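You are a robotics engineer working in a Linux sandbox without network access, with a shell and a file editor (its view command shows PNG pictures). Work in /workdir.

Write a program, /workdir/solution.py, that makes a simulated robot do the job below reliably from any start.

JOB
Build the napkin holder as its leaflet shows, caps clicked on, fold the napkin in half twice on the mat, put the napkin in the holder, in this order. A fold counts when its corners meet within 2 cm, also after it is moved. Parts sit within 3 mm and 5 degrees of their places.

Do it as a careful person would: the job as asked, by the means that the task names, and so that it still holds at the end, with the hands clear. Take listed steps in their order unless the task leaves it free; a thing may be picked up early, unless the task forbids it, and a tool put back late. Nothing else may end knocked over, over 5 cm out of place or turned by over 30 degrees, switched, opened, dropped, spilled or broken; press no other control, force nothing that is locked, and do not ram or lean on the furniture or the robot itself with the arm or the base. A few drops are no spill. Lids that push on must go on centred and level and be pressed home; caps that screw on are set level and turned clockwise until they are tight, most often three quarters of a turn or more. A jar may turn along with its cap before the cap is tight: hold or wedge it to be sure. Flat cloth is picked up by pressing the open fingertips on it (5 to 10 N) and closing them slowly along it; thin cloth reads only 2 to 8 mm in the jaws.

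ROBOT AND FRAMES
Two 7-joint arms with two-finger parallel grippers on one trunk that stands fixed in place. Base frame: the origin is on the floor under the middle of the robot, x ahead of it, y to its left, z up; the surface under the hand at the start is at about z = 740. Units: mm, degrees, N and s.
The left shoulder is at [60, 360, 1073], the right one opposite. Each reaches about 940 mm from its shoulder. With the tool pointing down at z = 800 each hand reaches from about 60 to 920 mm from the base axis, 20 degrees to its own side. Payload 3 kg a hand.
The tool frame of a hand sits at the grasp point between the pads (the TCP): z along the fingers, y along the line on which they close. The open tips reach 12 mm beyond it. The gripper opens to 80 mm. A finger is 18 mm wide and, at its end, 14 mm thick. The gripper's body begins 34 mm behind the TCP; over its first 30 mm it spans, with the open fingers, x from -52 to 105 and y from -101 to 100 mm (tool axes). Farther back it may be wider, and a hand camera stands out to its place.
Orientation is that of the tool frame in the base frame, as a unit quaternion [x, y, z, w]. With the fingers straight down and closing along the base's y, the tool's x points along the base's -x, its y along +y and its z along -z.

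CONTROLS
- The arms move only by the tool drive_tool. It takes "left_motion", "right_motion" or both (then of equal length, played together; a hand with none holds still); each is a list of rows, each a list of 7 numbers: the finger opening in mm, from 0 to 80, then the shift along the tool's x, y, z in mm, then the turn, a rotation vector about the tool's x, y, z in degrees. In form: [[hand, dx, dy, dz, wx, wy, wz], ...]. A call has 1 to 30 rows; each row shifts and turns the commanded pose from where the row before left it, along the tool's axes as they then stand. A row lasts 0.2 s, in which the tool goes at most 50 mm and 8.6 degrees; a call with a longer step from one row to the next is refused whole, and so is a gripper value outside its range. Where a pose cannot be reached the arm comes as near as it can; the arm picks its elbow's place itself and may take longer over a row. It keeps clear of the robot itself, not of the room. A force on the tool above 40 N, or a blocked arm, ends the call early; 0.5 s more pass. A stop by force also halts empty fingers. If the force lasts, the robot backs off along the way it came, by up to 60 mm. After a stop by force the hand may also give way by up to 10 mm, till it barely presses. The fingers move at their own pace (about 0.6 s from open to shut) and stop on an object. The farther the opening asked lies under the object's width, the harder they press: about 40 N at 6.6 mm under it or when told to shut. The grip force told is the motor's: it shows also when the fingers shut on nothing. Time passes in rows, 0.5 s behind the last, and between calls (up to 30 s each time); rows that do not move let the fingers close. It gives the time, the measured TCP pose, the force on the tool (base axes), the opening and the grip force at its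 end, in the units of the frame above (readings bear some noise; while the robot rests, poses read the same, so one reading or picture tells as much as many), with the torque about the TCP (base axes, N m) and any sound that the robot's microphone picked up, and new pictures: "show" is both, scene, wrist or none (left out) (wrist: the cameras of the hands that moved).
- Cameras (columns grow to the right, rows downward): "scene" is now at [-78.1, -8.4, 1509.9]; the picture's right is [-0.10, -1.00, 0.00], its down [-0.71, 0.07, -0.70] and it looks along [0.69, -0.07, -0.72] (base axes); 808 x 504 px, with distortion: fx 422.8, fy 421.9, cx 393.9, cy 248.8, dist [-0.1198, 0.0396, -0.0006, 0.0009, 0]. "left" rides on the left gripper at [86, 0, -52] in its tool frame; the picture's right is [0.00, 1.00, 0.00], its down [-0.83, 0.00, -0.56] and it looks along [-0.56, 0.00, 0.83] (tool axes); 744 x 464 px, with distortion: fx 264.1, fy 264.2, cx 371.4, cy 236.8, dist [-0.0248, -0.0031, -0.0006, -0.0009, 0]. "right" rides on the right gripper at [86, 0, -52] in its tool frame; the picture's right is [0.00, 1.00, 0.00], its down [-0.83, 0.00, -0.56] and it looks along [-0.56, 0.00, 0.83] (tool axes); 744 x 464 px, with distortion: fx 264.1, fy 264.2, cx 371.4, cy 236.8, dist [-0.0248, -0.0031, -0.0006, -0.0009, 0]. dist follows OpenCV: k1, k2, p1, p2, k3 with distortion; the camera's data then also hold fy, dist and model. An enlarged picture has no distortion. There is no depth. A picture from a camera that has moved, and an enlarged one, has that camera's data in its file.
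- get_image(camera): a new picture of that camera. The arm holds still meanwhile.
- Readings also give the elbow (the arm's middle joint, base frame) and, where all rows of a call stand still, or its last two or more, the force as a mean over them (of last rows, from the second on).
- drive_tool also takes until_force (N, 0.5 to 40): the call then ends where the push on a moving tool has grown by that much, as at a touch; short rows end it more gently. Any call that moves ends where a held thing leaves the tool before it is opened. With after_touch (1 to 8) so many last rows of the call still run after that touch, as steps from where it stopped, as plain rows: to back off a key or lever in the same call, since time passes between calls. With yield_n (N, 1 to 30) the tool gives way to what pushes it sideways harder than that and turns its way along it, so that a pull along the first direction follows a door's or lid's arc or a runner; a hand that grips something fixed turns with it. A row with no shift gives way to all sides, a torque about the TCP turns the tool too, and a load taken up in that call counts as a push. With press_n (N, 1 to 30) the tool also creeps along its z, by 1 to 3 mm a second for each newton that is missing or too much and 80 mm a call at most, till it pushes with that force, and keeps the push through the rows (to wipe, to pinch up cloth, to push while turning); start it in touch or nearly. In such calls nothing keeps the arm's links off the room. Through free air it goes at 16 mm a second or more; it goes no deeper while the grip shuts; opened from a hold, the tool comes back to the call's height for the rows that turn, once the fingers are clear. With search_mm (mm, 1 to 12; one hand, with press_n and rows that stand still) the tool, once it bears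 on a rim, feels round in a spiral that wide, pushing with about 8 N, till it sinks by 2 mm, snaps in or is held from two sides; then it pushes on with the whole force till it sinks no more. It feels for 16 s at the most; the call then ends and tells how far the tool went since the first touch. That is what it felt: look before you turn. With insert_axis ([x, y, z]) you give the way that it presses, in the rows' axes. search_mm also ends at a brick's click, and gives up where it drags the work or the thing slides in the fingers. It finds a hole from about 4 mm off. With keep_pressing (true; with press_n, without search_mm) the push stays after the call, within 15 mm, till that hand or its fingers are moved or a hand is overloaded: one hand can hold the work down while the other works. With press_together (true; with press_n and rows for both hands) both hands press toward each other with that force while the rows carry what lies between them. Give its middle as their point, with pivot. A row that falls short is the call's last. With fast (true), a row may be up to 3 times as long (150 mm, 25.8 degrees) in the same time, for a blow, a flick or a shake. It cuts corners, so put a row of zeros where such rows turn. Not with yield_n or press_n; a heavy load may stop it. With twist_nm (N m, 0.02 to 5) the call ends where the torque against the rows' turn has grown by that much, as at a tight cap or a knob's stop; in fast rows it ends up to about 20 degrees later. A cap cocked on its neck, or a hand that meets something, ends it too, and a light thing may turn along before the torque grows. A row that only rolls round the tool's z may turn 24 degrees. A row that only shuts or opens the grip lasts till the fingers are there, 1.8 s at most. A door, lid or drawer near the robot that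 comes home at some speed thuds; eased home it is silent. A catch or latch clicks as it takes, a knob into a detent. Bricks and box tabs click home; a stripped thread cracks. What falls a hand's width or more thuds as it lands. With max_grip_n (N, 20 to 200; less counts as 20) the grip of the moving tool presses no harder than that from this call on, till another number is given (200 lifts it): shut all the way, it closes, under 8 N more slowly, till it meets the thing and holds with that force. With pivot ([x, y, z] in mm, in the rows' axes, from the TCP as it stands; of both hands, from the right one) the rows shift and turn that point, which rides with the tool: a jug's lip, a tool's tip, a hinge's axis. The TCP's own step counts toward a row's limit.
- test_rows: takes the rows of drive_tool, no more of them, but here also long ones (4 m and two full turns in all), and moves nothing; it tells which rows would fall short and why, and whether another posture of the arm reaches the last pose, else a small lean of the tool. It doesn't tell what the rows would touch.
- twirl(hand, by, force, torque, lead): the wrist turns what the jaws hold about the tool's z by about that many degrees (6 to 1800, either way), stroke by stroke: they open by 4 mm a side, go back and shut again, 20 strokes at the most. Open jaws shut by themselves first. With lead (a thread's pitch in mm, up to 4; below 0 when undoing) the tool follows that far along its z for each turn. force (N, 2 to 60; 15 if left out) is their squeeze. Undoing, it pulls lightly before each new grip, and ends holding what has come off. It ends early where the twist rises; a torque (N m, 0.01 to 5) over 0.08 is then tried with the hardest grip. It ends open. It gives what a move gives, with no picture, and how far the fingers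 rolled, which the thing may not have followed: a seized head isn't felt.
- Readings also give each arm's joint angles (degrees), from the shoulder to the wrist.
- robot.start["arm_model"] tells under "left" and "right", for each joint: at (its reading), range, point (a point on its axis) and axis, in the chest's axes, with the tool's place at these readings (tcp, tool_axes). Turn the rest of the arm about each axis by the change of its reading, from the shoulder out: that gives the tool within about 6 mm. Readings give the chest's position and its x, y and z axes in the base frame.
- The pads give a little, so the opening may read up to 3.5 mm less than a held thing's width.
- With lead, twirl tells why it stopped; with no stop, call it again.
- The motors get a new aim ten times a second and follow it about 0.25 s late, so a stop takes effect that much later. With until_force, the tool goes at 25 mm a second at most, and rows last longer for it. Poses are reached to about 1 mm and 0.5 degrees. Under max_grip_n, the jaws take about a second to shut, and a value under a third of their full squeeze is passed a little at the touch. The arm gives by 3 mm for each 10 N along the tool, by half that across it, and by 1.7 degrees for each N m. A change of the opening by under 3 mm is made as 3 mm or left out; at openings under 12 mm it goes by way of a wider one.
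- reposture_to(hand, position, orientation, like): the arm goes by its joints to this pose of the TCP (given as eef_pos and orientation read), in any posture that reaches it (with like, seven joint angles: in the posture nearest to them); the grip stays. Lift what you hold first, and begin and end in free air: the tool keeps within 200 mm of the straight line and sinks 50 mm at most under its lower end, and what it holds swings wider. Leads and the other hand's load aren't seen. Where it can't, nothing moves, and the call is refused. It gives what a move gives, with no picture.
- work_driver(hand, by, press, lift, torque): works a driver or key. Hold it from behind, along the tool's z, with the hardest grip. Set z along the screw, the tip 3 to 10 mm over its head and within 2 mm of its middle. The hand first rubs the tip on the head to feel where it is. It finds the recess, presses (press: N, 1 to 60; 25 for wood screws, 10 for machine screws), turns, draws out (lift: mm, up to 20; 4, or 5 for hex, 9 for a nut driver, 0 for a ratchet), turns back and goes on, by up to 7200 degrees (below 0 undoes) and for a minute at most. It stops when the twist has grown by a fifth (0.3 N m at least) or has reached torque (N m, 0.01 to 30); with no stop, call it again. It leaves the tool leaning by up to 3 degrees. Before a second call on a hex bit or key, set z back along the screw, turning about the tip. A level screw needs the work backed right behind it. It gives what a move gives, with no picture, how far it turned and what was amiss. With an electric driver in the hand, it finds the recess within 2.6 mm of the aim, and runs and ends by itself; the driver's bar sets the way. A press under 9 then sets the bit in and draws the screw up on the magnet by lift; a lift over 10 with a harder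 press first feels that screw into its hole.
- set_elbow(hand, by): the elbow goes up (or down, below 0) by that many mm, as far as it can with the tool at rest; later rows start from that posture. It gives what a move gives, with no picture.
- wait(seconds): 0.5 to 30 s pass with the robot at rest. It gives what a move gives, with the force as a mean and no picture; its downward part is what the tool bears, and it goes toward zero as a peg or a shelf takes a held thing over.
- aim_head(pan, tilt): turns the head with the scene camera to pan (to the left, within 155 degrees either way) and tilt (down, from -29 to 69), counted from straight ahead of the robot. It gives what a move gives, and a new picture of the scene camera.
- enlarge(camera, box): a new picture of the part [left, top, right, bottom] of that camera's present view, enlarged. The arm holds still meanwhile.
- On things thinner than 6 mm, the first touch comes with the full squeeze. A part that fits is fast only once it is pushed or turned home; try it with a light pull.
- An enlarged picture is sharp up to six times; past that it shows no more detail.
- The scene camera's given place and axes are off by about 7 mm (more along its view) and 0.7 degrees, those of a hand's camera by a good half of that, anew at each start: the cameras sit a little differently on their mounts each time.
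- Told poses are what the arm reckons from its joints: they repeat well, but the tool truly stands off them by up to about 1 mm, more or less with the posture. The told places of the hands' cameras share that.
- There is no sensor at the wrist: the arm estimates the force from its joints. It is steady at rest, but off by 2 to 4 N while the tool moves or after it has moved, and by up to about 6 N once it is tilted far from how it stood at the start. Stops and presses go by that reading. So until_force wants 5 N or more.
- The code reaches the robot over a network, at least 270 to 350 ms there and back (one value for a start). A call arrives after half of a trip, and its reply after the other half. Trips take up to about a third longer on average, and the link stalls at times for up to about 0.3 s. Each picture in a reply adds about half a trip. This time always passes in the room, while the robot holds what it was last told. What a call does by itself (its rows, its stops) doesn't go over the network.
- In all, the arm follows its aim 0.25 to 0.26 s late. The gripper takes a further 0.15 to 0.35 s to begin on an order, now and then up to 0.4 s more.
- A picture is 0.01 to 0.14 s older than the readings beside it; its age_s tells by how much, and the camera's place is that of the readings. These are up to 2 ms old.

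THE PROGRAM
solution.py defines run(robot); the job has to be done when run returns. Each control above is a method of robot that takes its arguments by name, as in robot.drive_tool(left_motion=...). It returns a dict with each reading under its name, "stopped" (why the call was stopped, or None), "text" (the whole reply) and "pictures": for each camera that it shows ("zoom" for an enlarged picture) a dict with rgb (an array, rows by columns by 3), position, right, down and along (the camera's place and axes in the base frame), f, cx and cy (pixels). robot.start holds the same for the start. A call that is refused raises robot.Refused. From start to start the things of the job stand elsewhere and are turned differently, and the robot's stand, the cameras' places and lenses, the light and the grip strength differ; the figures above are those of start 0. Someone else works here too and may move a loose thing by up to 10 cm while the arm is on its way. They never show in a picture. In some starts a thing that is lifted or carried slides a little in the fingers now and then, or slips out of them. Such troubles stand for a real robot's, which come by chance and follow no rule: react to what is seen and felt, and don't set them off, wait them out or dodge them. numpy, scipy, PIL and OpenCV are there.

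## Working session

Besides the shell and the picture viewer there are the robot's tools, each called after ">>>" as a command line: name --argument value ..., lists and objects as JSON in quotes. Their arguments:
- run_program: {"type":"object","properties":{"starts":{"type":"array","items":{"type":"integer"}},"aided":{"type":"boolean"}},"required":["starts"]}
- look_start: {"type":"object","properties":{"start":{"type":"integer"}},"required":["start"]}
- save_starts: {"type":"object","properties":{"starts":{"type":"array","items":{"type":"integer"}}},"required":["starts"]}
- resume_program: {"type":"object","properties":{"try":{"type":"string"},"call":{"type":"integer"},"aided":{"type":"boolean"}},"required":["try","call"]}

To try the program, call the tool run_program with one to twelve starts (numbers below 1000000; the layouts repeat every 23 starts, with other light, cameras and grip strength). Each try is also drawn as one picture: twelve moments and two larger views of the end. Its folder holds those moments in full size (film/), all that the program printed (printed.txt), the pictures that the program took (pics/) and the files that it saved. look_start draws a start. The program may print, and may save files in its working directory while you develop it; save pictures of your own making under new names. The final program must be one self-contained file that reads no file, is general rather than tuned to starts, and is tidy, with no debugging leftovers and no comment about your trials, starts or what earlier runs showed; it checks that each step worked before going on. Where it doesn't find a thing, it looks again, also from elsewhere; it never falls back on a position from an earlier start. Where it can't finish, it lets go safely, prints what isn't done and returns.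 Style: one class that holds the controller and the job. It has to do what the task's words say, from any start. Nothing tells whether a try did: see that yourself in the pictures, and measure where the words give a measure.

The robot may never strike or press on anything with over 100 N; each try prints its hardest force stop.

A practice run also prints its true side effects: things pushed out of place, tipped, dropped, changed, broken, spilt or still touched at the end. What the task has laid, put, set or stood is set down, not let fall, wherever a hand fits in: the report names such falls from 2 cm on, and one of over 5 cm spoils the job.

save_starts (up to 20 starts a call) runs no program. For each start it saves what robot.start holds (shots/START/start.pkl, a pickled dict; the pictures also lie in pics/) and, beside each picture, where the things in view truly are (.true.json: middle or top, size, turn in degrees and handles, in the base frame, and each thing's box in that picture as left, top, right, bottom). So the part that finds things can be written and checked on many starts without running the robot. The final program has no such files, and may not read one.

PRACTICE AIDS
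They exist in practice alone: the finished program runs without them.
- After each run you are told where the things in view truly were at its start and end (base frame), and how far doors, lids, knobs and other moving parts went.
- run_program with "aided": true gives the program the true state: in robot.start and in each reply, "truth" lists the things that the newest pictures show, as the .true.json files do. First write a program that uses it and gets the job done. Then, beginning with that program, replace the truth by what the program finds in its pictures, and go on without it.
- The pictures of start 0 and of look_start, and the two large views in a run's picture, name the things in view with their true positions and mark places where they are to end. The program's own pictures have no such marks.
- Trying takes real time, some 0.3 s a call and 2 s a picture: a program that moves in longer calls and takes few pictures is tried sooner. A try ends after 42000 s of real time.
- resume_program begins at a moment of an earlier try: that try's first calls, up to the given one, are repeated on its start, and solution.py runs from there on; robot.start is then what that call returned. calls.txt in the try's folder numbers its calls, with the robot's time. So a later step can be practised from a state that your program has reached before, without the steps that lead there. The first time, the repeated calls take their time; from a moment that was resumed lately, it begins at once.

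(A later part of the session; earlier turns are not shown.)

```bash
cd /workdir && wc -l src/* && cat src/00_head* && cat src/34_napkin*
```

```text
   39 src/00_head.py
  127 src/10_geo.py
   91 src/20_cam.py
  244 src/25_models.py
  235 src/27_find.py
  137 src/28_arm.py
  399 src/30_job.py
  279 src/32_build.py
  305 src/34_napkin.py
   25 src/39_run.py
 1881 total
"""Builds the napkin holder, folds the napkin twice on the mat and lays it in the holder."""
import contextlib
import functools
import itertools

import cv2
import numpy as np
from scipy import ndimage
from scipy.spatial.transform import Rotation

HANDS = ('left', 'right')
SIDE = {'left': 1, 'right': -1}
DOWN = np.diag([-1.0, 1.0, -1.0])
TABLE, TABLE_FRONT, MAT_HALF = 740.0, 285.0, 205.0

# The kit, in mm. Heights count from the underside of each part.
BASE_HALF, FLOOR, POST_AT, POST_HALF, POST_TOP, PEG_TOP = 123.0, 8.0, 110.1, 12.0, 48.0, 56.0
PANEL_HALF, PANEL_THICK, PANEL_HIGH, RACK_FLOOR = 103.0, 6.0, 39.0, 4.0
CAP_RADIUS, CAP_SIDE, CAP_HIGH = 10.8, 11.0, 20.0

# Colours as (log R/B, log G*G/(R*B)), once the camera's cast is taken out.
COLOURS = {'table': (-0.09, 0.31), 'wood': (0.61, 0.17), 'mat': (0.60, -0.08),
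           'blue': (-0.27, 0.13), 'white': (0.05, 0.01), 'check': (-0.18, -0.09)}

# The arms: limits of reach and wrist turn, and heights of the TCP.
MOST_STRETCH, MOST_TWIST = 705.0, 146.0
TRAVEL, HOVER = 900.0, 835.0

# How far inside the napkin's sides the hands work: on the open side of its first fold, and on any other. Of two
# layers, the fingertips gather the lower one only at the very edge; then they hold them farther in.
GATHERING, HOLDING = (-3.0, 9.0), (12.0, 17.0)
CREASE_DEPTH = 11.0

# The hands lay the hanging napkin down along a path of (ahead, height). It starts shallow, so that the free edges
# trail instead of tucking under. A low drag at the end draws the layers even. The cloth then covers SPAN ahead.
DRAG = ((24, 16), (3, 16), (0, 19))
MAT_PATH = ((255, 178), (238, 161), (180, 145), (140, 124), (92, 86), (50, 48), (34, 22)) + DRAG
HOLDER_PATH = ((140, 185), (162, 178), (158, 162), (118, 146), (86, 120), (54, 84), (28, 46), (14, 22), (3, 16), (0, 19))
SPAN = (-15, 152)

    # ------------------------------------------------------------ the napkin

    def see_napkin(self):
        """Measures the napkin's corners from above, and the first time also the mat."""
        for attempt in range(2):
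            if self.napkin is None or attempt:
                spotted = (find_napkin(masked(view, grown(self.built_boxes(), 15)), (600, 200), (340, 480)) for view in self.overviews())
                self.napkin = next((found[0] for found in spotted if found), self.napkin)
            if self.napkin is None:
                break
            middle = self.napkin.mean(0)
            for view in self.views('left', middle - (40, 0, 0), heights=(1070,)):
                view = masked(view, grown(self.built_boxes(), 3))
                self.mat = find_mat(view) if self.mat is None else self.mat
                found = find_napkin(view, middle[:2], 330)
                if found and self.mat is not None:
                    self.napkin = found[0]
                    return found[1]
        raise Trouble("the napkin isn't found")

    def sheets(self):
        """For each way to face the napkin: a frame in its middle with y along a mid line, and its half sizes."""
        for k in range(4):
            a, b, c, d = np.roll(self.napkin, k, 0)
            along, across = (b + c - a - d) / 2, (c + d - a - b) / 2
            yield frame(self.napkin.mean(0), spin(bearing(across) - 90)), norm(along) / 2, norm(across) / 2

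    def insets_on(self, sheet, insets):
        """How far inside the sheet's sides each hand takes it."""
        return {hand: insets[0] if SIDE[hand] * sheet[:3, 1] @ self.open_side > 0.7 else insets[1] for hand in HANDS}

    def grip_on(self, sheet, width, insets=HOLDING):
        """The frame between the hands on the sheet's y axis, and half their distance."""
        left, right = (width - inset for inset in self.insets_on(sheet, insets).values())
        return sheet @ frame((0, (left - right) / 2, 0)), (left + right) / 2

    def room_for_cloth(self, outline):
        """How far an outline on the table keeps from the holder and from the table's rim."""
        points = (outline + (np.roll(outline, -1, 0) - outline) * np.linspace(0, 1, 7)[:-1, None, None]).reshape(-1, 3)
        holder = np.abs(apply(inverse(self.holder), points)[:, :2]).max(1).min() - BASE_HALF
        return min(holder, outline[:, 0].min() - TABLE_FRONT, self.mat[1, 3] + MAT_HALF + 100 - outline[:, 1].max())

    def plan_press(self, hand, spots, motions, obstacles):
        """The cost and pose for a hand to press on one of these spots, the first being best, and follow the motions."""
        options = []
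        for (rank, spot), lean, yaw in itertools.product(enumerate(spots), (0, 10, 20, 28), range(-180, 180, 30)):
            pose = tool(at(spot, TABLE + 14 + 0.4 * lean), yaw, lean, bearing(spot - shoulder(hand)))
            effort = max(strain(hand, motion @ pose) for motion in (motions[0], motions[-1]))
            options.append((rank + lean / 5 + effort / 5 + abs(twist(hand, motions[len(motions) // 2] @ pose)) / 100, pose))
        return cheapest(options, lambda pose: max(crowding(motion @ pose, 20, obstacles) + strain(hand, motion @ pose) / 50
                                                  for motion in motions), enough=4)

    def plan_pinch(self):
        """Where to pinch the next crease, and how to slide the napkin first if the hands can't get at it.
        Returns the crease's frame, half its length, and the hands' ways for sliding or None."""
        obstacles, options = self.obstacles(), []
        room = min(self.room_for_cloth(self.napkin), 12) - 2
        for sheet, length, width in self.sheets():
            for angle in range(-100, 101, 10):
                yaw = wrap(yaw_of(sheet) + angle)
                if width > 1.5 * length or abs(yaw) > 45:
                    continue
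                for dx, dy in itertools.product(range(-300, 61, 20), range(-120, 121, 20)):
                    distance = pair_distance(frame(sheet[:3, 3] + (dx, dy, 0), spin(yaw)), width - HOLDING[1])
                    effort = 3 + abs(angle) / 15 + np.hypot(dx, dy) / 60 + (max(0, distance - 735) / 15) ** 2
                    if distance < (765 if any((angle, dx, dy)) else 785):
                        options.append(((yaw / 25) ** 2 + effort * any((angle, dx, dy)),
                                        dict(sheet=sheet, length=length, width=width, angle=angle, shift=vec(dx, dy, 0))))

        def extra_cost(option):
            sheet, length, width = option['sheet'], option['length'], option['width']
            motions = slide(sheet[:3, 3], option['shift'], option['angle'])
            grip, half = self.grip_on(sheet, width)
            cost = pair_cost(hand_pair(motions[-1] @ grip, half, 13), 50, obstacles)
            if cost == np.inf or not (option['angle'] or option['shift'].any()):
                return cost
            if any(self.room_for_cloth(apply(motion, self.napkin)) < room for motion in motions):
                return np.inf
            option['ways'] = {}
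            for hand in HANDS:
                if self.folds:
                    end = np.sign(sheet[1, 0]) * SIDE[hand]
                    spots = [(end * (length - inset), 0, 0) for inset in (30, 55)]
                else:
                    spots = [(back - length, SIDE[hand] * (width - inset), 0) for back in (25, 65) for inset in (25, 55, 85)]
                effort, pose = self.plan_press(hand, apply(sheet, spots), motions, obstacles)
                if pose is None:
                    return np.inf
                cost, option['ways'][hand] = cost + effort, [motion @ pose for motion in motions]
            return cost + max(arms_cost(dict(zip(HANDS, poses))) for poses in zip(*option['ways'].values()))

        _, option = cheapest(options, extra_cost, enough=6)
        if option is None:
            corner, middle = min(self.napkin, key=lambda corner: corner[0]), self.napkin.mean(0)
            motions = slide(middle, vec(min(380 - corner[0], -20), np.clip(self.mat[1, 3] + 30 - middle[1], -80, 80), 0), 0)
            _, pose = self.plan_press('left', [corner + 40 * unit(middle - corner)], motions, obstacles)
            if pose is None or corner[0] < 340:
                raise Trouble("the hands can't get at the napkin")
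            return None, None, {'left': [motion @ pose for motion in motions]}
        return option['sheet'], option['width'], option.get('ways')

    def hover_over_napkin(self, poses, opening):
        """Brings the hands over these poses. Returns whether the napkin still lies where it was measured."""
        self.grip = dict.fromkeys(HANDS, float(opening))
        if len(poses) > 1:
            apart = poses['left'][:3, 3] - poses['right'][:3, 3]
            spread = unit(apart) * max(0, 150 - norm(apart) / 2)
            self.travel({hand: within_reach(hand, raised(shifted(pose, SIDE[hand] * spread), TRAVEL)) for hand, pose in poses.items()})
            for hand in HANDS:
                self.swing_elbow(hand, 50)
            self.move({hand: [raised(pose, HOVER + 15)] for hand, pose in poses.items()})
        else:
            self.travel({hand: raised(pose, HOVER + 15) for hand, pose in poses.items()})
        others = {hand: moved_boxes(self.pose(other), hand_boxes(opening)) for hand, other in zip(HANDS, HANDS[::-1])}
        return all(napkin_lies_at(masked(self.look(hand), grown(self.built_boxes() + others[hand], 5)), self.napkin) for hand in poses)

    def drag(self, ways):
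        """Slides the napkin with the fingertips pressed on it."""
        if not self.hover_over_napkin({hand: way[0] for hand, way in ways.items()}, 20):
            return
        self.move({hand: [shifted(way[0], (0, 0, 25)), shifted(way[0], (0, 0, 3))] for hand, way in ways.items()}, step=20)
        self.hold_still(ways, 5, press_n=4)
        self.drive({hand: [raised(pose, self.pose(hand)[2, 3]) for pose in way[1:]] for hand, way in ways.items()}, step=20, press_n=4)
        motion = ways['left'][-1] @ inverse(ways['left'][0])
        self.napkin = apply(motion, self.napkin)
        self.crease, self.open_side = motion[:3, :3] @ self.crease, motion[:3, :3] @ self.open_side
        self.rise(HANDS, 860)

    def plan_stow(self, half):
        """Where to release the napkin in the holder, to which side of the hands it is to lie, and their path."""
        obstacles, options = self.obstacles(above=TABLE + FLOOR + 9), []
        square = frame(at(self.holder[:3, 3], TABLE + FLOOR), spin(wrap(yaw_of(self.holder), 90)))
        for way, aside, lowest in itertools.product((1, -1), range(-8, 9, 4), range(16, 53, 4)):
            release = square @ frame((-way * 70, aside, 0))
            path = [(ahead, max(height, lowest)) for ahead, height in HOLDER_PATH]
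            options.append((lowest + (max(0, pair_distance(release, half) - 740) / 15) ** 2, (release, way, path)))
        _, option = cheapest(options, lambda option: path_cost(*option, half, obstacles), enough=40)
        if option is None:
            raise Trouble("the hands can't reach into the holder")
        return option

    def plan_lay(self, half):
        """Where on the mat to release the folded napkin, and to which side of the hands it is to lie."""
        obstacles, options = self.obstacles(), []
        for way, yaw in itertools.product((1, -1), range(-50, 51, 10)):
            later = (yaw / 30) ** 2 if self.folds else ((abs(yaw) - 25) / 9) ** 2 + 100 * (way > 0)
            for x, y in itertools.product(range(-130, 131, 10), repeat=2):
                release = frame(apply(self.mat, (x, y, 0)), spin(yaw)) @ frame((-way * sum(SPAN) / 2, 0, 0))
                overhang = np.abs(apply(inverse(self.mat), cloth_outline(release, way, half))[:, :2]).max() - MAT_HALF
                distance = pair_distance(release, half)
                if overhang < 25 and (distance < 790 or not self.folds):
                    cost = (max(0, overhang + 8) / 6) ** 2 + (max(0, distance - 740) / 15) ** 2 + distance / 200
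                    cost += (max(0, pair_distance(release, half, way * MAT_PATH[0][0]) - 760) / 40) ** 2
                    options.append((later + cost, (release, way)))

        def extra_cost(option):
            room = self.room_for_cloth(cloth_outline(*option, half, MAT_PATH[0][0]))
            if room < 12:
                return np.inf
            return path_cost(*option, MAT_PATH, half, obstacles) + (max(0, 35 - room) / 10) ** 2

        _, option = cheapest(options, extra_cost, enough=30)
        if option is None:
            raise Trouble('there is no room on the mat')
        return option

    def move_pair(self, stations, half, **options):
        """Takes both hands through stations of (frame on the table, ahead, height)."""
        pairs = [hand_pair(grip, half, height, ahead) for grip, ahead, height in stations]
        self.move({hand: [pair[hand] for pair in pairs] for hand in HANDS}, **options)

    def fit_to_edges(self, grip, half, insets, way=0):
        """Corrects the hands' places by a close look from each at the napkin's side under the fingers, and at
        the crease too if the napkin lies to one side (`way`) of it."""
        self.move_pair([(grip, 0, 46)], half, step=20)
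        places = []
        for hand, inset in self.insets_on(grip, insets).items():
            view, place = masked(self.look(hand), grown(self.built_boxes(), 2)), grip @ frame((0, SIDE[hand] * half, 0))
            sides = [edge_offset(view, place @ frame((ahead, SIDE[hand] * inset, 0), spin(90 * SIDE[hand])), 19)
                     for ahead in ([way * 32] if way else [-27, 27])]
            crease = edge_offset(view, place @ frame((-way * CREASE_DEPTH, -SIDE[hand] * 10, 0), spin(90 + 90 * way)), 16) if way else 0
            if crease is None or None in sides:
                raise Trouble("the napkin's edge isn't where it was")
            places.append(apply(place, (-way * crease, SIDE[hand] * min(sides), 0)))
        left, right = places
        return frame((left + right) / 2, spin(bearing(left - right) - 90)), norm(left - right) / 2

    def gather(self, opening):
        """Moves the jaws slowly to this opening while the fingertips press on the cloth."""
        for _ in range(3):
            ramps = {hand: np.linspace(self.grip[hand], opening, 1 + max(1, round(abs(self.grip[hand] - opening) / 4.2))) for hand in HANDS}
            count = max(map(len, ramps.values()))
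            rows = {hand + '_motion': [[float(w)] + [0] * 6 for w in np.pad(ramp, (2, count + 1 - len(ramp)), 'edge')] for hand, ramp in ramps.items()}
            stopped = self.call('drive_tool', **rows, press_n=7, keep_pressing=True)['stopped']
            self.grip = {hand: float(np.clip(self.width(hand), opening, 80) if stopped else opening) for hand in HANDS}
            if not stopped:
                return
        raise Trouble("the jaws don't gather the cloth")

    def pinch_up(self, grip, half):
        """Raises a ridge along the napkin's mid line with both hands, and takes it.
        A ridge of two layers is taken anew by its faces, which keeps the layers even."""
        self.move_pair([(grip, 0, 20)], half, step=20, tolerance=2.5)
        self.move_pair([(grip, 0, 16)], half, step=5, tolerance=2.5)
        self.hold_still(HANDS, 4, press_n=7, keep_pressing=True)
        self.gather(26)
        if not self.folds:
            self.gather(0)
            if min(map(self.width, HANDS)) < 1:
                self.gather(50)
                raise Trouble("the jaws don't hold the napkin")
            return grip, half
        hand = self.hand_on_open_side(grip)
        if room_under_arch(self.look(hand)) < 8:
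            self.gather(50)
            raise Trouble("the napkin's lower layer doesn't rise")
        self.gather(16)
        self.move_pair([(grip, 0, 24)], half, step=8)
        self.set_grip(HANDS, 30)
        grip, half = self.grip_on(grip, half, np.subtract(HOLDING, GATHERING))
        self.clamp(grip, half)
        return grip, half

    def clamp(self, grip, half):
        """Lowers the open jaws round a ridge or crease, clear of the table, shuts them slowly on its faces and
        lifts it a little. On the open side they have to read four layers, and keep them."""
        wide, hand = int(self.grip['left']), self.hand_on_open_side(grip)
        for height in (18, 16.5, 18):
            self.move_pair([(grip, 0, 23)], half, step=8)
            self.move_pair([(grip, 0, height)], half, step=4)
            rows = [[opening] + [0] * 6 for opening in (*range(wide - 6, 11, -6), 2, 2, 2)]
            self.call('drive_tool', left_motion=rows, right_motion=rows)
            self.grip, taken = dict.fromkeys(HANDS, 2.0), self.width(hand)
            self.move_pair([(grip, 0, 36)], half, step=8)
            if all(map(self.holds_cloth, HANDS)) and max(3.1, taken - 0.9) < self.width(hand) < 7:
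                return
            self.move_pair([(grip, 0, 21)], half, step=4)
            self.set_grip(HANDS, wide)
        raise Trouble("the jaws don't hold all the layers")

    def holds_cloth(self, hand):
        return self.grip[hand] < 3 and self.width(hand) > 1 and self.reading[hand + '_finger_force'] > 1.2

    def hand_on_open_side(self, grip):
        return max(HANDS, key=lambda hand: SIDE[hand] * grip[:3, 1] @ self.open_side)

    def take_crease(self):
        """Takes the last crease, which bulges up from the mat, with both hands."""
        sheet, length, width = max((s for s in self.sheets() if s[0][0, 0] > 0), key=lambda s: abs(s[0][:3, 0] @ self.crease))
        way = -np.sign(sheet[:3, 0] @ self.crease)
        grip, half = self.grip_on(sheet @ frame((-way * (length - CREASE_DEPTH), 0, 0)), width)
        if not self.hover_over_napkin(hand_pair(grip, half, 0), 42):
            raise Trouble("the napkin isn't where it was")
        grip, half = self.fit_to_edges(grip, half, HOLDING, way)
        self.clamp(grip, half)
        return grip, half

    def lay_cloth(self, grip, half, release, way, path):
        """Lifts the held napkin till it hangs free, carries it over, lays it down along the path and opens the jaws."""
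        stations = [(release, way * ahead, height) for ahead, height in path]
        height = 255 if self.folds == 2 else 205
        self.move_pair([(grip, 0, 110), (grip, 0, height)], half, step=15, tolerance=6)
        start = release @ frame((stations[0][1], 0, 0))
        motions = slide(grip[:3, 3], at(start[:3, 3] - grip[:3, 3], 0), wrap(yaw_of(start) - yaw_of(grip)))
        self.move_pair([(motion @ grip, 0, height) for motion in motions[1:]] + stations[:1], half, step=18)
        self.hold_still(HANDS, 3)
        self.move_pair([station for station in stations[1:] if abs(station[1]) > 25], half, step=12)
        self.move_pair([station for station in stations[1:] if abs(station[1]) <= 25], half, step=6)
        self.set_grip(HANDS, 12)
        self.move_pair([(release, 0, path[-1][1] + 24)], half, step=5, opening=30)
        self.open_side = release[:3, :3] @ grip[:3, :3].T @ self.open_side
        self.napkin, self.crease = cloth_outline(release, way, half), -way * release[:3, 0]

    def fold(self):
        insets = GATHERING if self.folds else HOLDING
        for _ in range(6):
            self.see_napkin()
            sheet, width, ways = self.plan_pinch()
            if ways:
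                self.drag(ways)
            elif self.hover_over_napkin(hand_pair(*self.grip_on(sheet, width, insets), 0), 50):
                break
        else:
            raise Trouble("the napkin can't be brought within reach")
        release, way = self.plan_lay(self.grip_on(sheet, width)[1])
        grip, half = self.pinch_up(*self.fit_to_edges(*self.grip_on(sheet, width, insets), insets))
        self.lay_cloth(grip, half, release, way, MAT_PATH)
        self.folds += 1
        if self.folds == 1:
            self.open_side = -self.crease
        self.rise(HANDS, 870)

    def stow(self):
        """Takes the folded napkin by its last crease and lays it into the holder."""
        self.measure_holder('right')
        self.see_napkin()
        grip, half = self.take_crease()
        self.lay_cloth(grip, half, *self.plan_stow(half))
        self.stowed = True
        self.rise(HANDS, 870)

    def fold_and_stow(self):
        self.persist(self.fold, lambda: self.folds == 2, 12)
        self.persist(self.stow, lambda: self.stowed, 4)
```

```bash
cd /workdir && cat src/30_job* src/39_run*
```

```text
# ---------------------------------------------------------------- the job

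class Trouble(Exception):
    """A step didn't work."""


class Misfit(Trouble):
    """A part is still held, but doesn't sit in the fingers as it should or doesn't go in."""


class NapkinJob:
    def __init__(self, robot):
        self.robot = robot
        self.reading = dict(robot.start)
        self.grip = dict.fromkeys(HANDS, 80.0)
        self.mount = {}
        self.cast = dict.fromkeys(HANDS + ('scene',), np.zeros(2))
        self.holder = self.leaflet = self.rack = self.fallen_cap = self.mat = self.napkin = None
        self.seated, self.capped, self.clicked = set(), set(), set()
        self.loose_panels, self.loose_caps, self.not_caps = [], [], []
        self.held, self.snaps = {}, 0
        self.folds, self.stowed = 0, False
        self.crease = self.open_side = np.zeros(3)

    # ------------------------------------------------------------ moving

    def call(self, control, **arguments):
        reply = getattr(self.robot, control)(**arguments)
        self.reading.update(reply)
        self.snaps += 'snap' in str(reply.get('heard'))
        return reply

    def pose(self, hand):
        return frame(self.reading[hand + '_eef_pos'], Rotation.from_quat(self.reading[hand + '_orientation']).as_matrix())

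    def width(self, hand):
        return self.reading[hand + '_width']

    def drive(self, ways, step=40.0, opening=None, **options):
        """Moves the hands in step with each other through their lists of poses, and the jaws to `opening` meanwhile."""
        points = {hand: [way_point(hand, self.pose(hand))] for hand in ways}
        count = 0
        for goals in zip(*ways.values()):
            legs = {hand: way_point(hand, goal) - points[hand][-1] for hand, goal in zip(ways, goals)}
            rows = 1 + int(max(max(norm(leg[:3]) / step, (abs(leg[3]) + norm(leg[4:])) / 8) for leg in legs.values()))
            for hand, leg in legs.items():
                points[hand] += [points[hand][-1] + leg * k / rows for k in range(1, rows + 1)]
            count += rows
        openings = {hand: np.linspace(self.grip[hand], self.grip[hand] if opening is None else opening, count + 1)[1:] for hand in ways}
        self.grip.update({hand: float(openings[hand][-1]) for hand in ways})
        for first in range(0, count, 30):
            motions = {hand + '_motion': motion_rows(points[hand][first:first + 31], openings[hand][first:]) for hand in ways}
            reply = self.call('drive_tool', **motions, **options)
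            if reply['stopped']:
                break
        return reply

    def move(self, ways, step=40.0, tolerance=4.0, **options):
        """Like drive, but the hands have to get there. Cloth that settles in the jaws doesn't stop them."""
        for _ in range(3):
            stopped = self.drive(ways, step, **options)['stopped']
            if stopped and (self.held or 'left the tool' not in stopped):
                raise Trouble(f'a move was stopped: {stopped}')
            misfits = np.max([[misfit(self.pose(hand), goal) for goal in way] for hand, way in ways.items()], axis=0)
            ways = {hand: way[misfits[:, 0].argmin() if stopped else -1:] for hand, way in ways.items()}
            if misfits[-1].max() < tolerance:
                return
        if np.any(misfits[-1] > (tolerance + 4, tolerance + 2)):
            raise Trouble('a hand fell short of its goal')

    def travel(self, goals, **options):
        """Takes the hands up, across and down to their goals."""
        ways = {}
        for hand, goal in goals.items():
            start = self.pose(hand)
            low = TRAVEL if norm(start[:2, 3] - goal[:2, 3]) > 30 or misfit(start, goal)[1] > 10 else 0
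            ways[hand] = [raised(start, max(start[2, 3], low)), raised(goal, max(goal[2, 3], low)), goal]
        self.move(ways, **options)

    def hold_still(self, hands, rows=1, **options):
        return self.call('drive_tool', **{hand + '_motion': [[self.grip[hand]] + [0] * 6] * rows for hand in hands}, **options)

    def set_grip(self, hands, opening):
        self.grip.update(dict.fromkeys(hands, float(opening)))
        self.hold_still(hands, 2)

    def rise(self, hands, z=HOVER):
        """Draws the hands straight up, slowly at first."""
        low = [hand for hand in hands if self.pose(hand)[2, 3] < z - 5]
        if low:
            self.move({hand: [raised(self.pose(hand), z)] for hand in low}, step=15)

    def swing_elbow(self, hand, swing):
        """Gives the arm a posture with the upper arm turned outward by about this angle; the tool ends where it is."""
        angles, pose = self.reading[hand + '_joint angles'], self.pose(hand)
        if angles[1] < 0 or not -20 < angles[2] - swing < 40:
            inward = -SIDE[hand] * bearing(pose[:3, 3] - shoulder(hand))
            like = (inward - 0.7 * swing, 35, swing, angles[3], -0.6 * swing, angles[5], twist(hand, pose) - 45 + 0.4 * swing)
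            with contextlib.suppress(self.robot.Refused):
                self.call('reposture_to', hand=hand, position=self.reading[hand + '_eef_pos'],
                          orientation=self.reading[hand + '_orientation'], like=[float(angle) for angle in like])

    def park(self, *hands):
        rests = {hand: tool((480, 700 * SIDE[hand], 1020), 0) for hand in hands}
        away = {hand: rest for hand, rest in rests.items() if misfit(self.pose(hand), rest)[0] > 20}
        if away:
            self.travel(away)
        for hand in away:
            self.swing_elbow(hand, 15)

    def make_room_for(self, hand):
        self.park(*(other for other in HANDS if other != hand))

    # ------------------------------------------------------------ looking

    def look(self, camera):
        picture = self.call('get_image', camera=camera)['pictures'][camera]
        tint = tints(picture['rgb'])
        self.cast[camera] = colour_cast(tint, self.cast[camera])
        tint[..., :2] -= self.cast[camera]
        view = dict(picture, tint=tint, smooth=cv2.GaussianBlur(np.float32(picture['rgb']), (0, 0), 0.6),
                    camera=nudged(camera_pose(picture), self.mount.get(camera, np.zeros(6))),
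                    covered=np.zeros(tint.shape[:2], np.float32))
        if camera == 'scene':
            return view
        view.update(tool=self.pose(camera), opening=self.width(camera))
        view = masked(view, moved_boxes(view['tool'], grown(hand_boxes(0)[6:7], 4)))
        view['body'] = view['covered']
        return masked(view, moved_boxes(view['tool'], grown(finger_boxes(view['opening']), 4)))

    def views(self, hand, point, yaw=0.0, heights=(930, 1060)):
        """Views of a place from above, then from higher up and from either side."""
        self.make_room_for(hand)
        for aside, z in [(0, z) for z in heights] + [(130, heights[-1]), (-130, heights[-1])]:
            place = at(point, z) + spin(yaw) @ (0.3 * (865 - z), aside, 0)
            self.travel({hand: within_reach(hand, tool(place, yaw))})
            yield self.look(hand)

    def overviews(self):
        """Views of the table from the head, with the hands out of the way."""
        self.park(*HANDS)
        for pan, tilt in ((0, 47), (-22, 50), (22, 50), (0, 60)):
            self.call('aim_head', pan=pan, tilt=tilt)
            yield self.look('scene')

    def track_holder(self, view, spans=(8, 8, 2, 0.4)):
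        """The holder's pose in this view if it is about where it was, else None."""
        pose, support = track(view, holder_outline(self.seated, self.capped), self.holder, spans, tilt=0.3)
        if support < 0.72:
            return None
        self.holder = levelled(pose, TABLE)
        return frame(pose[:3, 3], self.holder[:3, :3])

    def spot_holder(self, view):
        """Takes the holder's rough place from a view that shows it anywhere."""
        rough = find_holder(view)
        if rough is not None:
            before = 0 if self.holder is None else yaw_of(self.holder)
            self.holder = frame(rough[:3, 3], spin(before + wrap(yaw_of(rough) - before, 90)))
        return rough is not None

    def measure_holder(self, hand):
        """Looks at the holder from above; the first time, this also calibrates the hand's camera."""
        self.make_room_for(hand)
        for attempt in range(5):
            if self.holder is None or attempt in (2, 4):
                if not any(self.spot_holder(view) for view in self.overviews()):
                    break
            yaw = wrap(yaw_of(self.holder), 90)
            view = next(self.views(hand, self.holder[:3, 3], yaw, heights=(930 if attempt != 1 else 1000,)))
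            if hand in self.mount and self.track_holder(view, (8, 8, 2, 2)) is not None:
                return view
            if not self.spot_holder(view):
                continue
            if hand in self.mount:
                if self.track_holder(view, (20, 20, 2, 4)) is not None:
                    return view
                continue
            mount, pose, support = calibrate(view, self.holder, holder_outline(self.seated, self.capped))
            if support > 0.75 and norm(pose[:2, 3] - view['tool'][:2, 3]) < 180:
                self.mount[hand], self.holder = mount, levelled(pose, TABLE)
                return dict(view, camera=nudged(view['camera'], mount))
        raise Trouble("the holder isn't found")

    def built_boxes(self):
        """The holder with what is on it so far."""
        parts = [panel_box(slot_frame(side)) for side in self.seated] + [cap_box(cap_frame(k)) for k in self.capped]
        return moved_boxes(self.holder, holder_boxes() + parts)

    def obstacles(self, but=None, above=TABLE):
        """Points on everything over this height that the hands have to keep clear of."""
        boxes = self.built_boxes()
        boxes += [panel_box(pose) for _, pose in self.loose_panels if pose is not but]
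        boxes += [cap_box(pose) for pose in self.loose_caps if pose is not but]
        if self.leaflet is not None:
            boxes.append(box(self.leaflet @ frame((-3, 0, 0), turn((0, 27, 0))), (0, 1), (-500, 400), (0, 200)))
        points = surface_points(boxes)
        return points[points[:, 2] > above + 1]

    def ground(self, place):
        """The point on the table or on the holder's floor at this place."""
        return at(place, TABLE + FLOOR * (np.abs(apply(inverse(self.holder), place)[:2]).max() < BASE_HALF))

    def survey(self):
        """Finds the holder, which way its grain runs, and the leaflet that stands behind it."""
        for hand in HANDS:
            view = self.measure_holder(hand)
        if not grain_runs_along_x(view, self.holder):
            self.holder = self.holder @ frame((0, 0, 0), spin(90))
        self.see_caps()

    def see_panels(self, view):
        """Lists the panels that stand in the rack, as this view shows them."""
        view = masked(view, grown(self.built_boxes(), 3))
        found = []
        for colour in ('blue', 'white'):
            for rough in find_panels(view, colour, view['tool'][:2, 3], 260)[:5]:
                pose, support = track(view, panel_outline(), rough, (8, 3, 1, 2))
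                if support > 0.85 and panel_colour(view, pose) == colour:
                    found.append((colour, levelled(pose, TABLE + RACK_FLOOR)))
        self.loose_panels = found

    def panels_in_rack(self, colour, wanted):
        """Looks till it sees so many panels of this colour in the rack, and for the rack too if need be."""
        for attempt in range(2):
            if self.rack is None or attempt:
                near = self.holder[:2, 3] - (0, 200)
                spotted = (find_panels(masked(view, grown(self.built_boxes(), 25)), colour, near, (250, 300))
                           for view in self.overviews())
                self.rack = next((poses[0][:3, 3] for poses in spotted if poses), at(near, TABLE))
            for view in self.views('right', self.rack, heights=(910, 1000)):
                self.see_panels(view)
                panels = [pose for name, pose in self.loose_panels if name == colour]
                if len(panels) >= wanted:
                    self.rack = np.mean([pose[:3, 3] for _, pose in self.loose_panels], axis=0)
                    return panels
        return panels

    def search(self):
        """For each of several places near the holder: the place, and views of it from all round."""
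        for shift in ((0, -60, 0), (0, -260, 0), (-170, -100, 0), (0, 140, 0), (170, -100, 0)):
            place = self.holder[:3, 3] + shift
            yaws = bearing(place - shoulder('right')) + vec(-70, 45, 160)
            yield place, [next(self.views('right', place, yaw, heights=(1030,))) for yaw in yaws]

    def find_stray(self, colour):
        """The pose of a panel that is neither in the rack nor in its slots."""
        known = grown(self.built_boxes()[1:] + [panel_box(pose) for _, pose in self.loose_panels], 2)
        panels = (find_fallen_panel([masked(view, known) for view in views], colour, place) for place, views in self.search())
        return next((panel for panel in panels if panel is not None), None)

    def caps_in(self, view, middle, half, fallen=False):
        """The caps that stand on the table or on the holder's floor in this part of a view,
        and if asked those that lie on their side."""
        view = masked(view, grown(self.built_boxes()[1:], 1))
        guesses = [(cap_outline, np.eye(4), 0, 0)] + [(lying_cap_outline, ON_ITS_SIDE, yaw, 15) for yaw in range(0, 360 * fallen, 30)]
        found = []
        for rough in find_caps(view, middle, half):
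            fits = []
            for outline, posture, yaw, span in guesses:
                pose, support = track(view, outline, frame(self.ground(rough), spin(yaw)), (6, 6, 0.3, span))
                fits.append((support - 0.05 * bool(span), levelled(pose, self.ground(pose[:3, 3])[2]) @ posture))
            support, pose = max(fits, key=lambda pair: pair[0])
            if all(norm(rough[:2] - place[:2]) > 15 for place in self.not_caps):
                found.append((support + stands_out_white(view, pose), pose))
        return distinct([pose for score, pose in sorted(found, key=lambda pair: -pair[0]) if score > 1.62], 15)

    def see_caps(self):
        """Lists the loose caps, and notes where the leaflet stands."""
        middle, wanted = self.holder[:3, 3] + (130, 0, 0), 4 - len(self.capped)
        self.loose_caps = []
        for view in self.views('right', middle, heights=(950, 1040)):
            leaflet = find_leaflet(view, middle)
            self.leaflet = self.leaflet if leaflet is None else leaflet
            self.loose_caps = distinct(self.loose_caps + self.caps_in(view, middle[:2] - (50, 0), (280, 400)), 15)[:wanted]
            if len(self.loose_caps) == wanted and self.leaflet is not None:
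                break
        if not self.loose_caps:
            caps = (cap for place, views in self.search() for view in views for cap in self.caps_in(view, place[:2], 240, fallen=True))
            self.loose_caps = [frame(self.ground(apply(cap, (0, 0, CAP_HIGH / 2)))) for cap in itertools.islice(caps, 1)]

    # ------------------------------------------------------------ handling parts

    def pick(self, hand, part, locate, grasp, opening, widths):
        """Takes the part that stands at this pose. `locate(view, pose)` gives its pose in a close view,
        `grasp` is the tool's pose on the part, and `widths` what the jaws should then read."""
        self.make_room_for(hand)
        self.grip[hand] = float(opening)
        for _ in range(4):
            self.travel({hand: raised(part @ grasp, HOVER)})
            part = locate(self.look(hand), part)
            if misfit(self.pose(hand), raised(part @ grasp, HOVER))[0] < 6:
                break
        else:
            raise Trouble("the part doesn't stay where it is")
        goal = part @ grasp
        self.move({hand: [raised(goal, 822)]}, step=10, tolerance=1.5)
        self.move({hand: [goal]}, step=10, tolerance=1.5, until_force=9)
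        self.take(hand, part, widths)
        self.rise([hand], 850)

    def take(self, hand, part, widths):
        """Shuts the jaws on the part at this pose, which should read between these widths."""
        opening, held = self.grip[hand], inverse(self.pose(hand)) @ part
        self.set_grip([hand], 0)
        if not widths[0] < self.width(hand) < widths[1]:
            self.set_grip([hand], opening)
            raise Trouble('the jaws missed the part')
        self.held[hand] = held

    def set_down(self, hand):
        """Lowers the held part till it bears on the middle of the holder's floor, askew to the walls. Returns its pose."""
        self.rise([hand], TRAVEL)
        grasp = inverse(self.held[hand])
        stances = [frame((0, 0, FLOOR), spin(side + skew)) @ grasp for side in range(0, 360, 90) for skew in (-25, 25)]
        stance = min(stances, key=lambda pose: strain(hand, self.holder @ pose) + misfit(self.pose(hand), self.holder @ pose)[1] / 100)
        for _ in range(3):
            goal = self.holder @ stance
            self.travel({hand: shifted(goal, (0, 0, 100))})
            if self.track_holder(self.look(hand), (8, 8, 2, 2)) is None:
                self.measure_holder(hand)
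            if misfit(goal, self.holder @ stance)[0] < 10:
                break
        self.move({hand: [shifted(goal, (0, 0, 45))]}, step=15)
        self.drive({hand: [shifted(goal, (0, 0, -8))]}, step=3, until_force=10)
        return goal @ self.held[hand]

    def line_up(self, hand, shape, above, locate_held=None):
        """Brings the held part to the pose `above` on the holder, by pictures that show both.
        Returns the holder's pose as the last picture shows it."""
        hover = 30
        for _ in range(10):
            self.travel({hand: shifted(self.holder @ above, (0, 0, hover)) @ inverse(self.held[hand])}, step=40 if hover else 12)
            view = self.look(hand)
            if locate_held:
                self.held[hand] = inverse(view['tool']) @ locate_held(view, view['tool'] @ self.held[hand])
            view = masked(view, grown([shape(view['tool'] @ self.held[hand])], 1))
            holder = self.track_holder(view) if hover else self.track_holder(view, (2.5, 2.5, 1, 0.2))
            if holder is None:
                self.rise([hand], TRAVEL)
                self.measure_holder(hand)
                hover = 30
            elif hover:
                hover = 0
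            else:
                return holder
        raise Misfit("the part can't be lined up with the holder")

    def settle(self, hand, goal, tolerance):
        """Corrects the tool till it stands this close to the goal, sideways."""
        for _ in range(6):
            if norm(self.pose(hand)[:2, 3] - goal[:2, 3]) < tolerance:
                break
            self.drive({hand: [goal]}, step=10)

    def loosen(self, hand, opening):
        """Takes the load off the tool, then opens the jaws."""
        for _ in range(4):
            push = self.reading[hand + '_contact_force'][2]
            if push < 5:
                break
            self.drive({hand: [shifted(self.pose(hand), (0, 0, 0.3 * push))]}, step=2)
        self.set_grip([hand], opening)
        del self.held[hand]

    def let_go(self, hand):
        self.loosen(hand, self.width(hand) + 14)
        self.rise([hand], 850)

    def free_hands(self):
        """Sets down whatever the hands still hold, and lifts them clear."""
        for hand in list(self.held):
            try:
                if self.width(hand) > 3:
                    self.set_down(hand)
                    self.let_go(hand)
            except Trouble as trouble:
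                print(trouble)
        self.held.clear()
        holding = list(filter(self.holds_cloth, HANDS))
        if holding:
            self.drive({hand: [raised(self.pose(hand), TABLE + 24)] for hand in holding}, step=12, until_force=10)
            self.set_grip(holding, 36)
        self.rise(HANDS, TRAVEL)

    def persist(self, step, done, tries):
        """Repeats a step till it is done."""
        for _ in range(tries):
            if done():
                return
            try:
                step()
            except (Trouble, self.robot.Refused) as trouble:
                print(trouble)
                self.free_hands()
        if not done():
            raise Trouble('a step failed again and again')

    # ------------------------------------------------------------ the whole job

    def left_to_do(self):
        counts = ((4 - len(self.seated), 'panel(s) to slot in'), (4 - len(self.clicked), 'cap(s) to click on'),
                  (2 - self.folds, 'fold(s) to make'), (1 - self.stowed, 'napkin to lay in the holder'))
        return ', '.join(f'{count} {what}' for count, what in counts if count)

    def run(self):
        try:
            self.persist(self.survey, lambda: len(self.mount) == 2, 3)
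            self.build()
            self.fold_and_stow()
        except (Trouble, self.robot.Refused) as trouble:
            print(trouble)
        try:
            self.free_hands()
            self.park(*HANDS)
        except (Trouble, self.robot.Refused) as trouble:
            print(trouble)
        print(f'Not done: {self.left_to_do()}.' if self.left_to_do() else 'Done.')


def run(robot):
    NapkinJob(robot).run()
```

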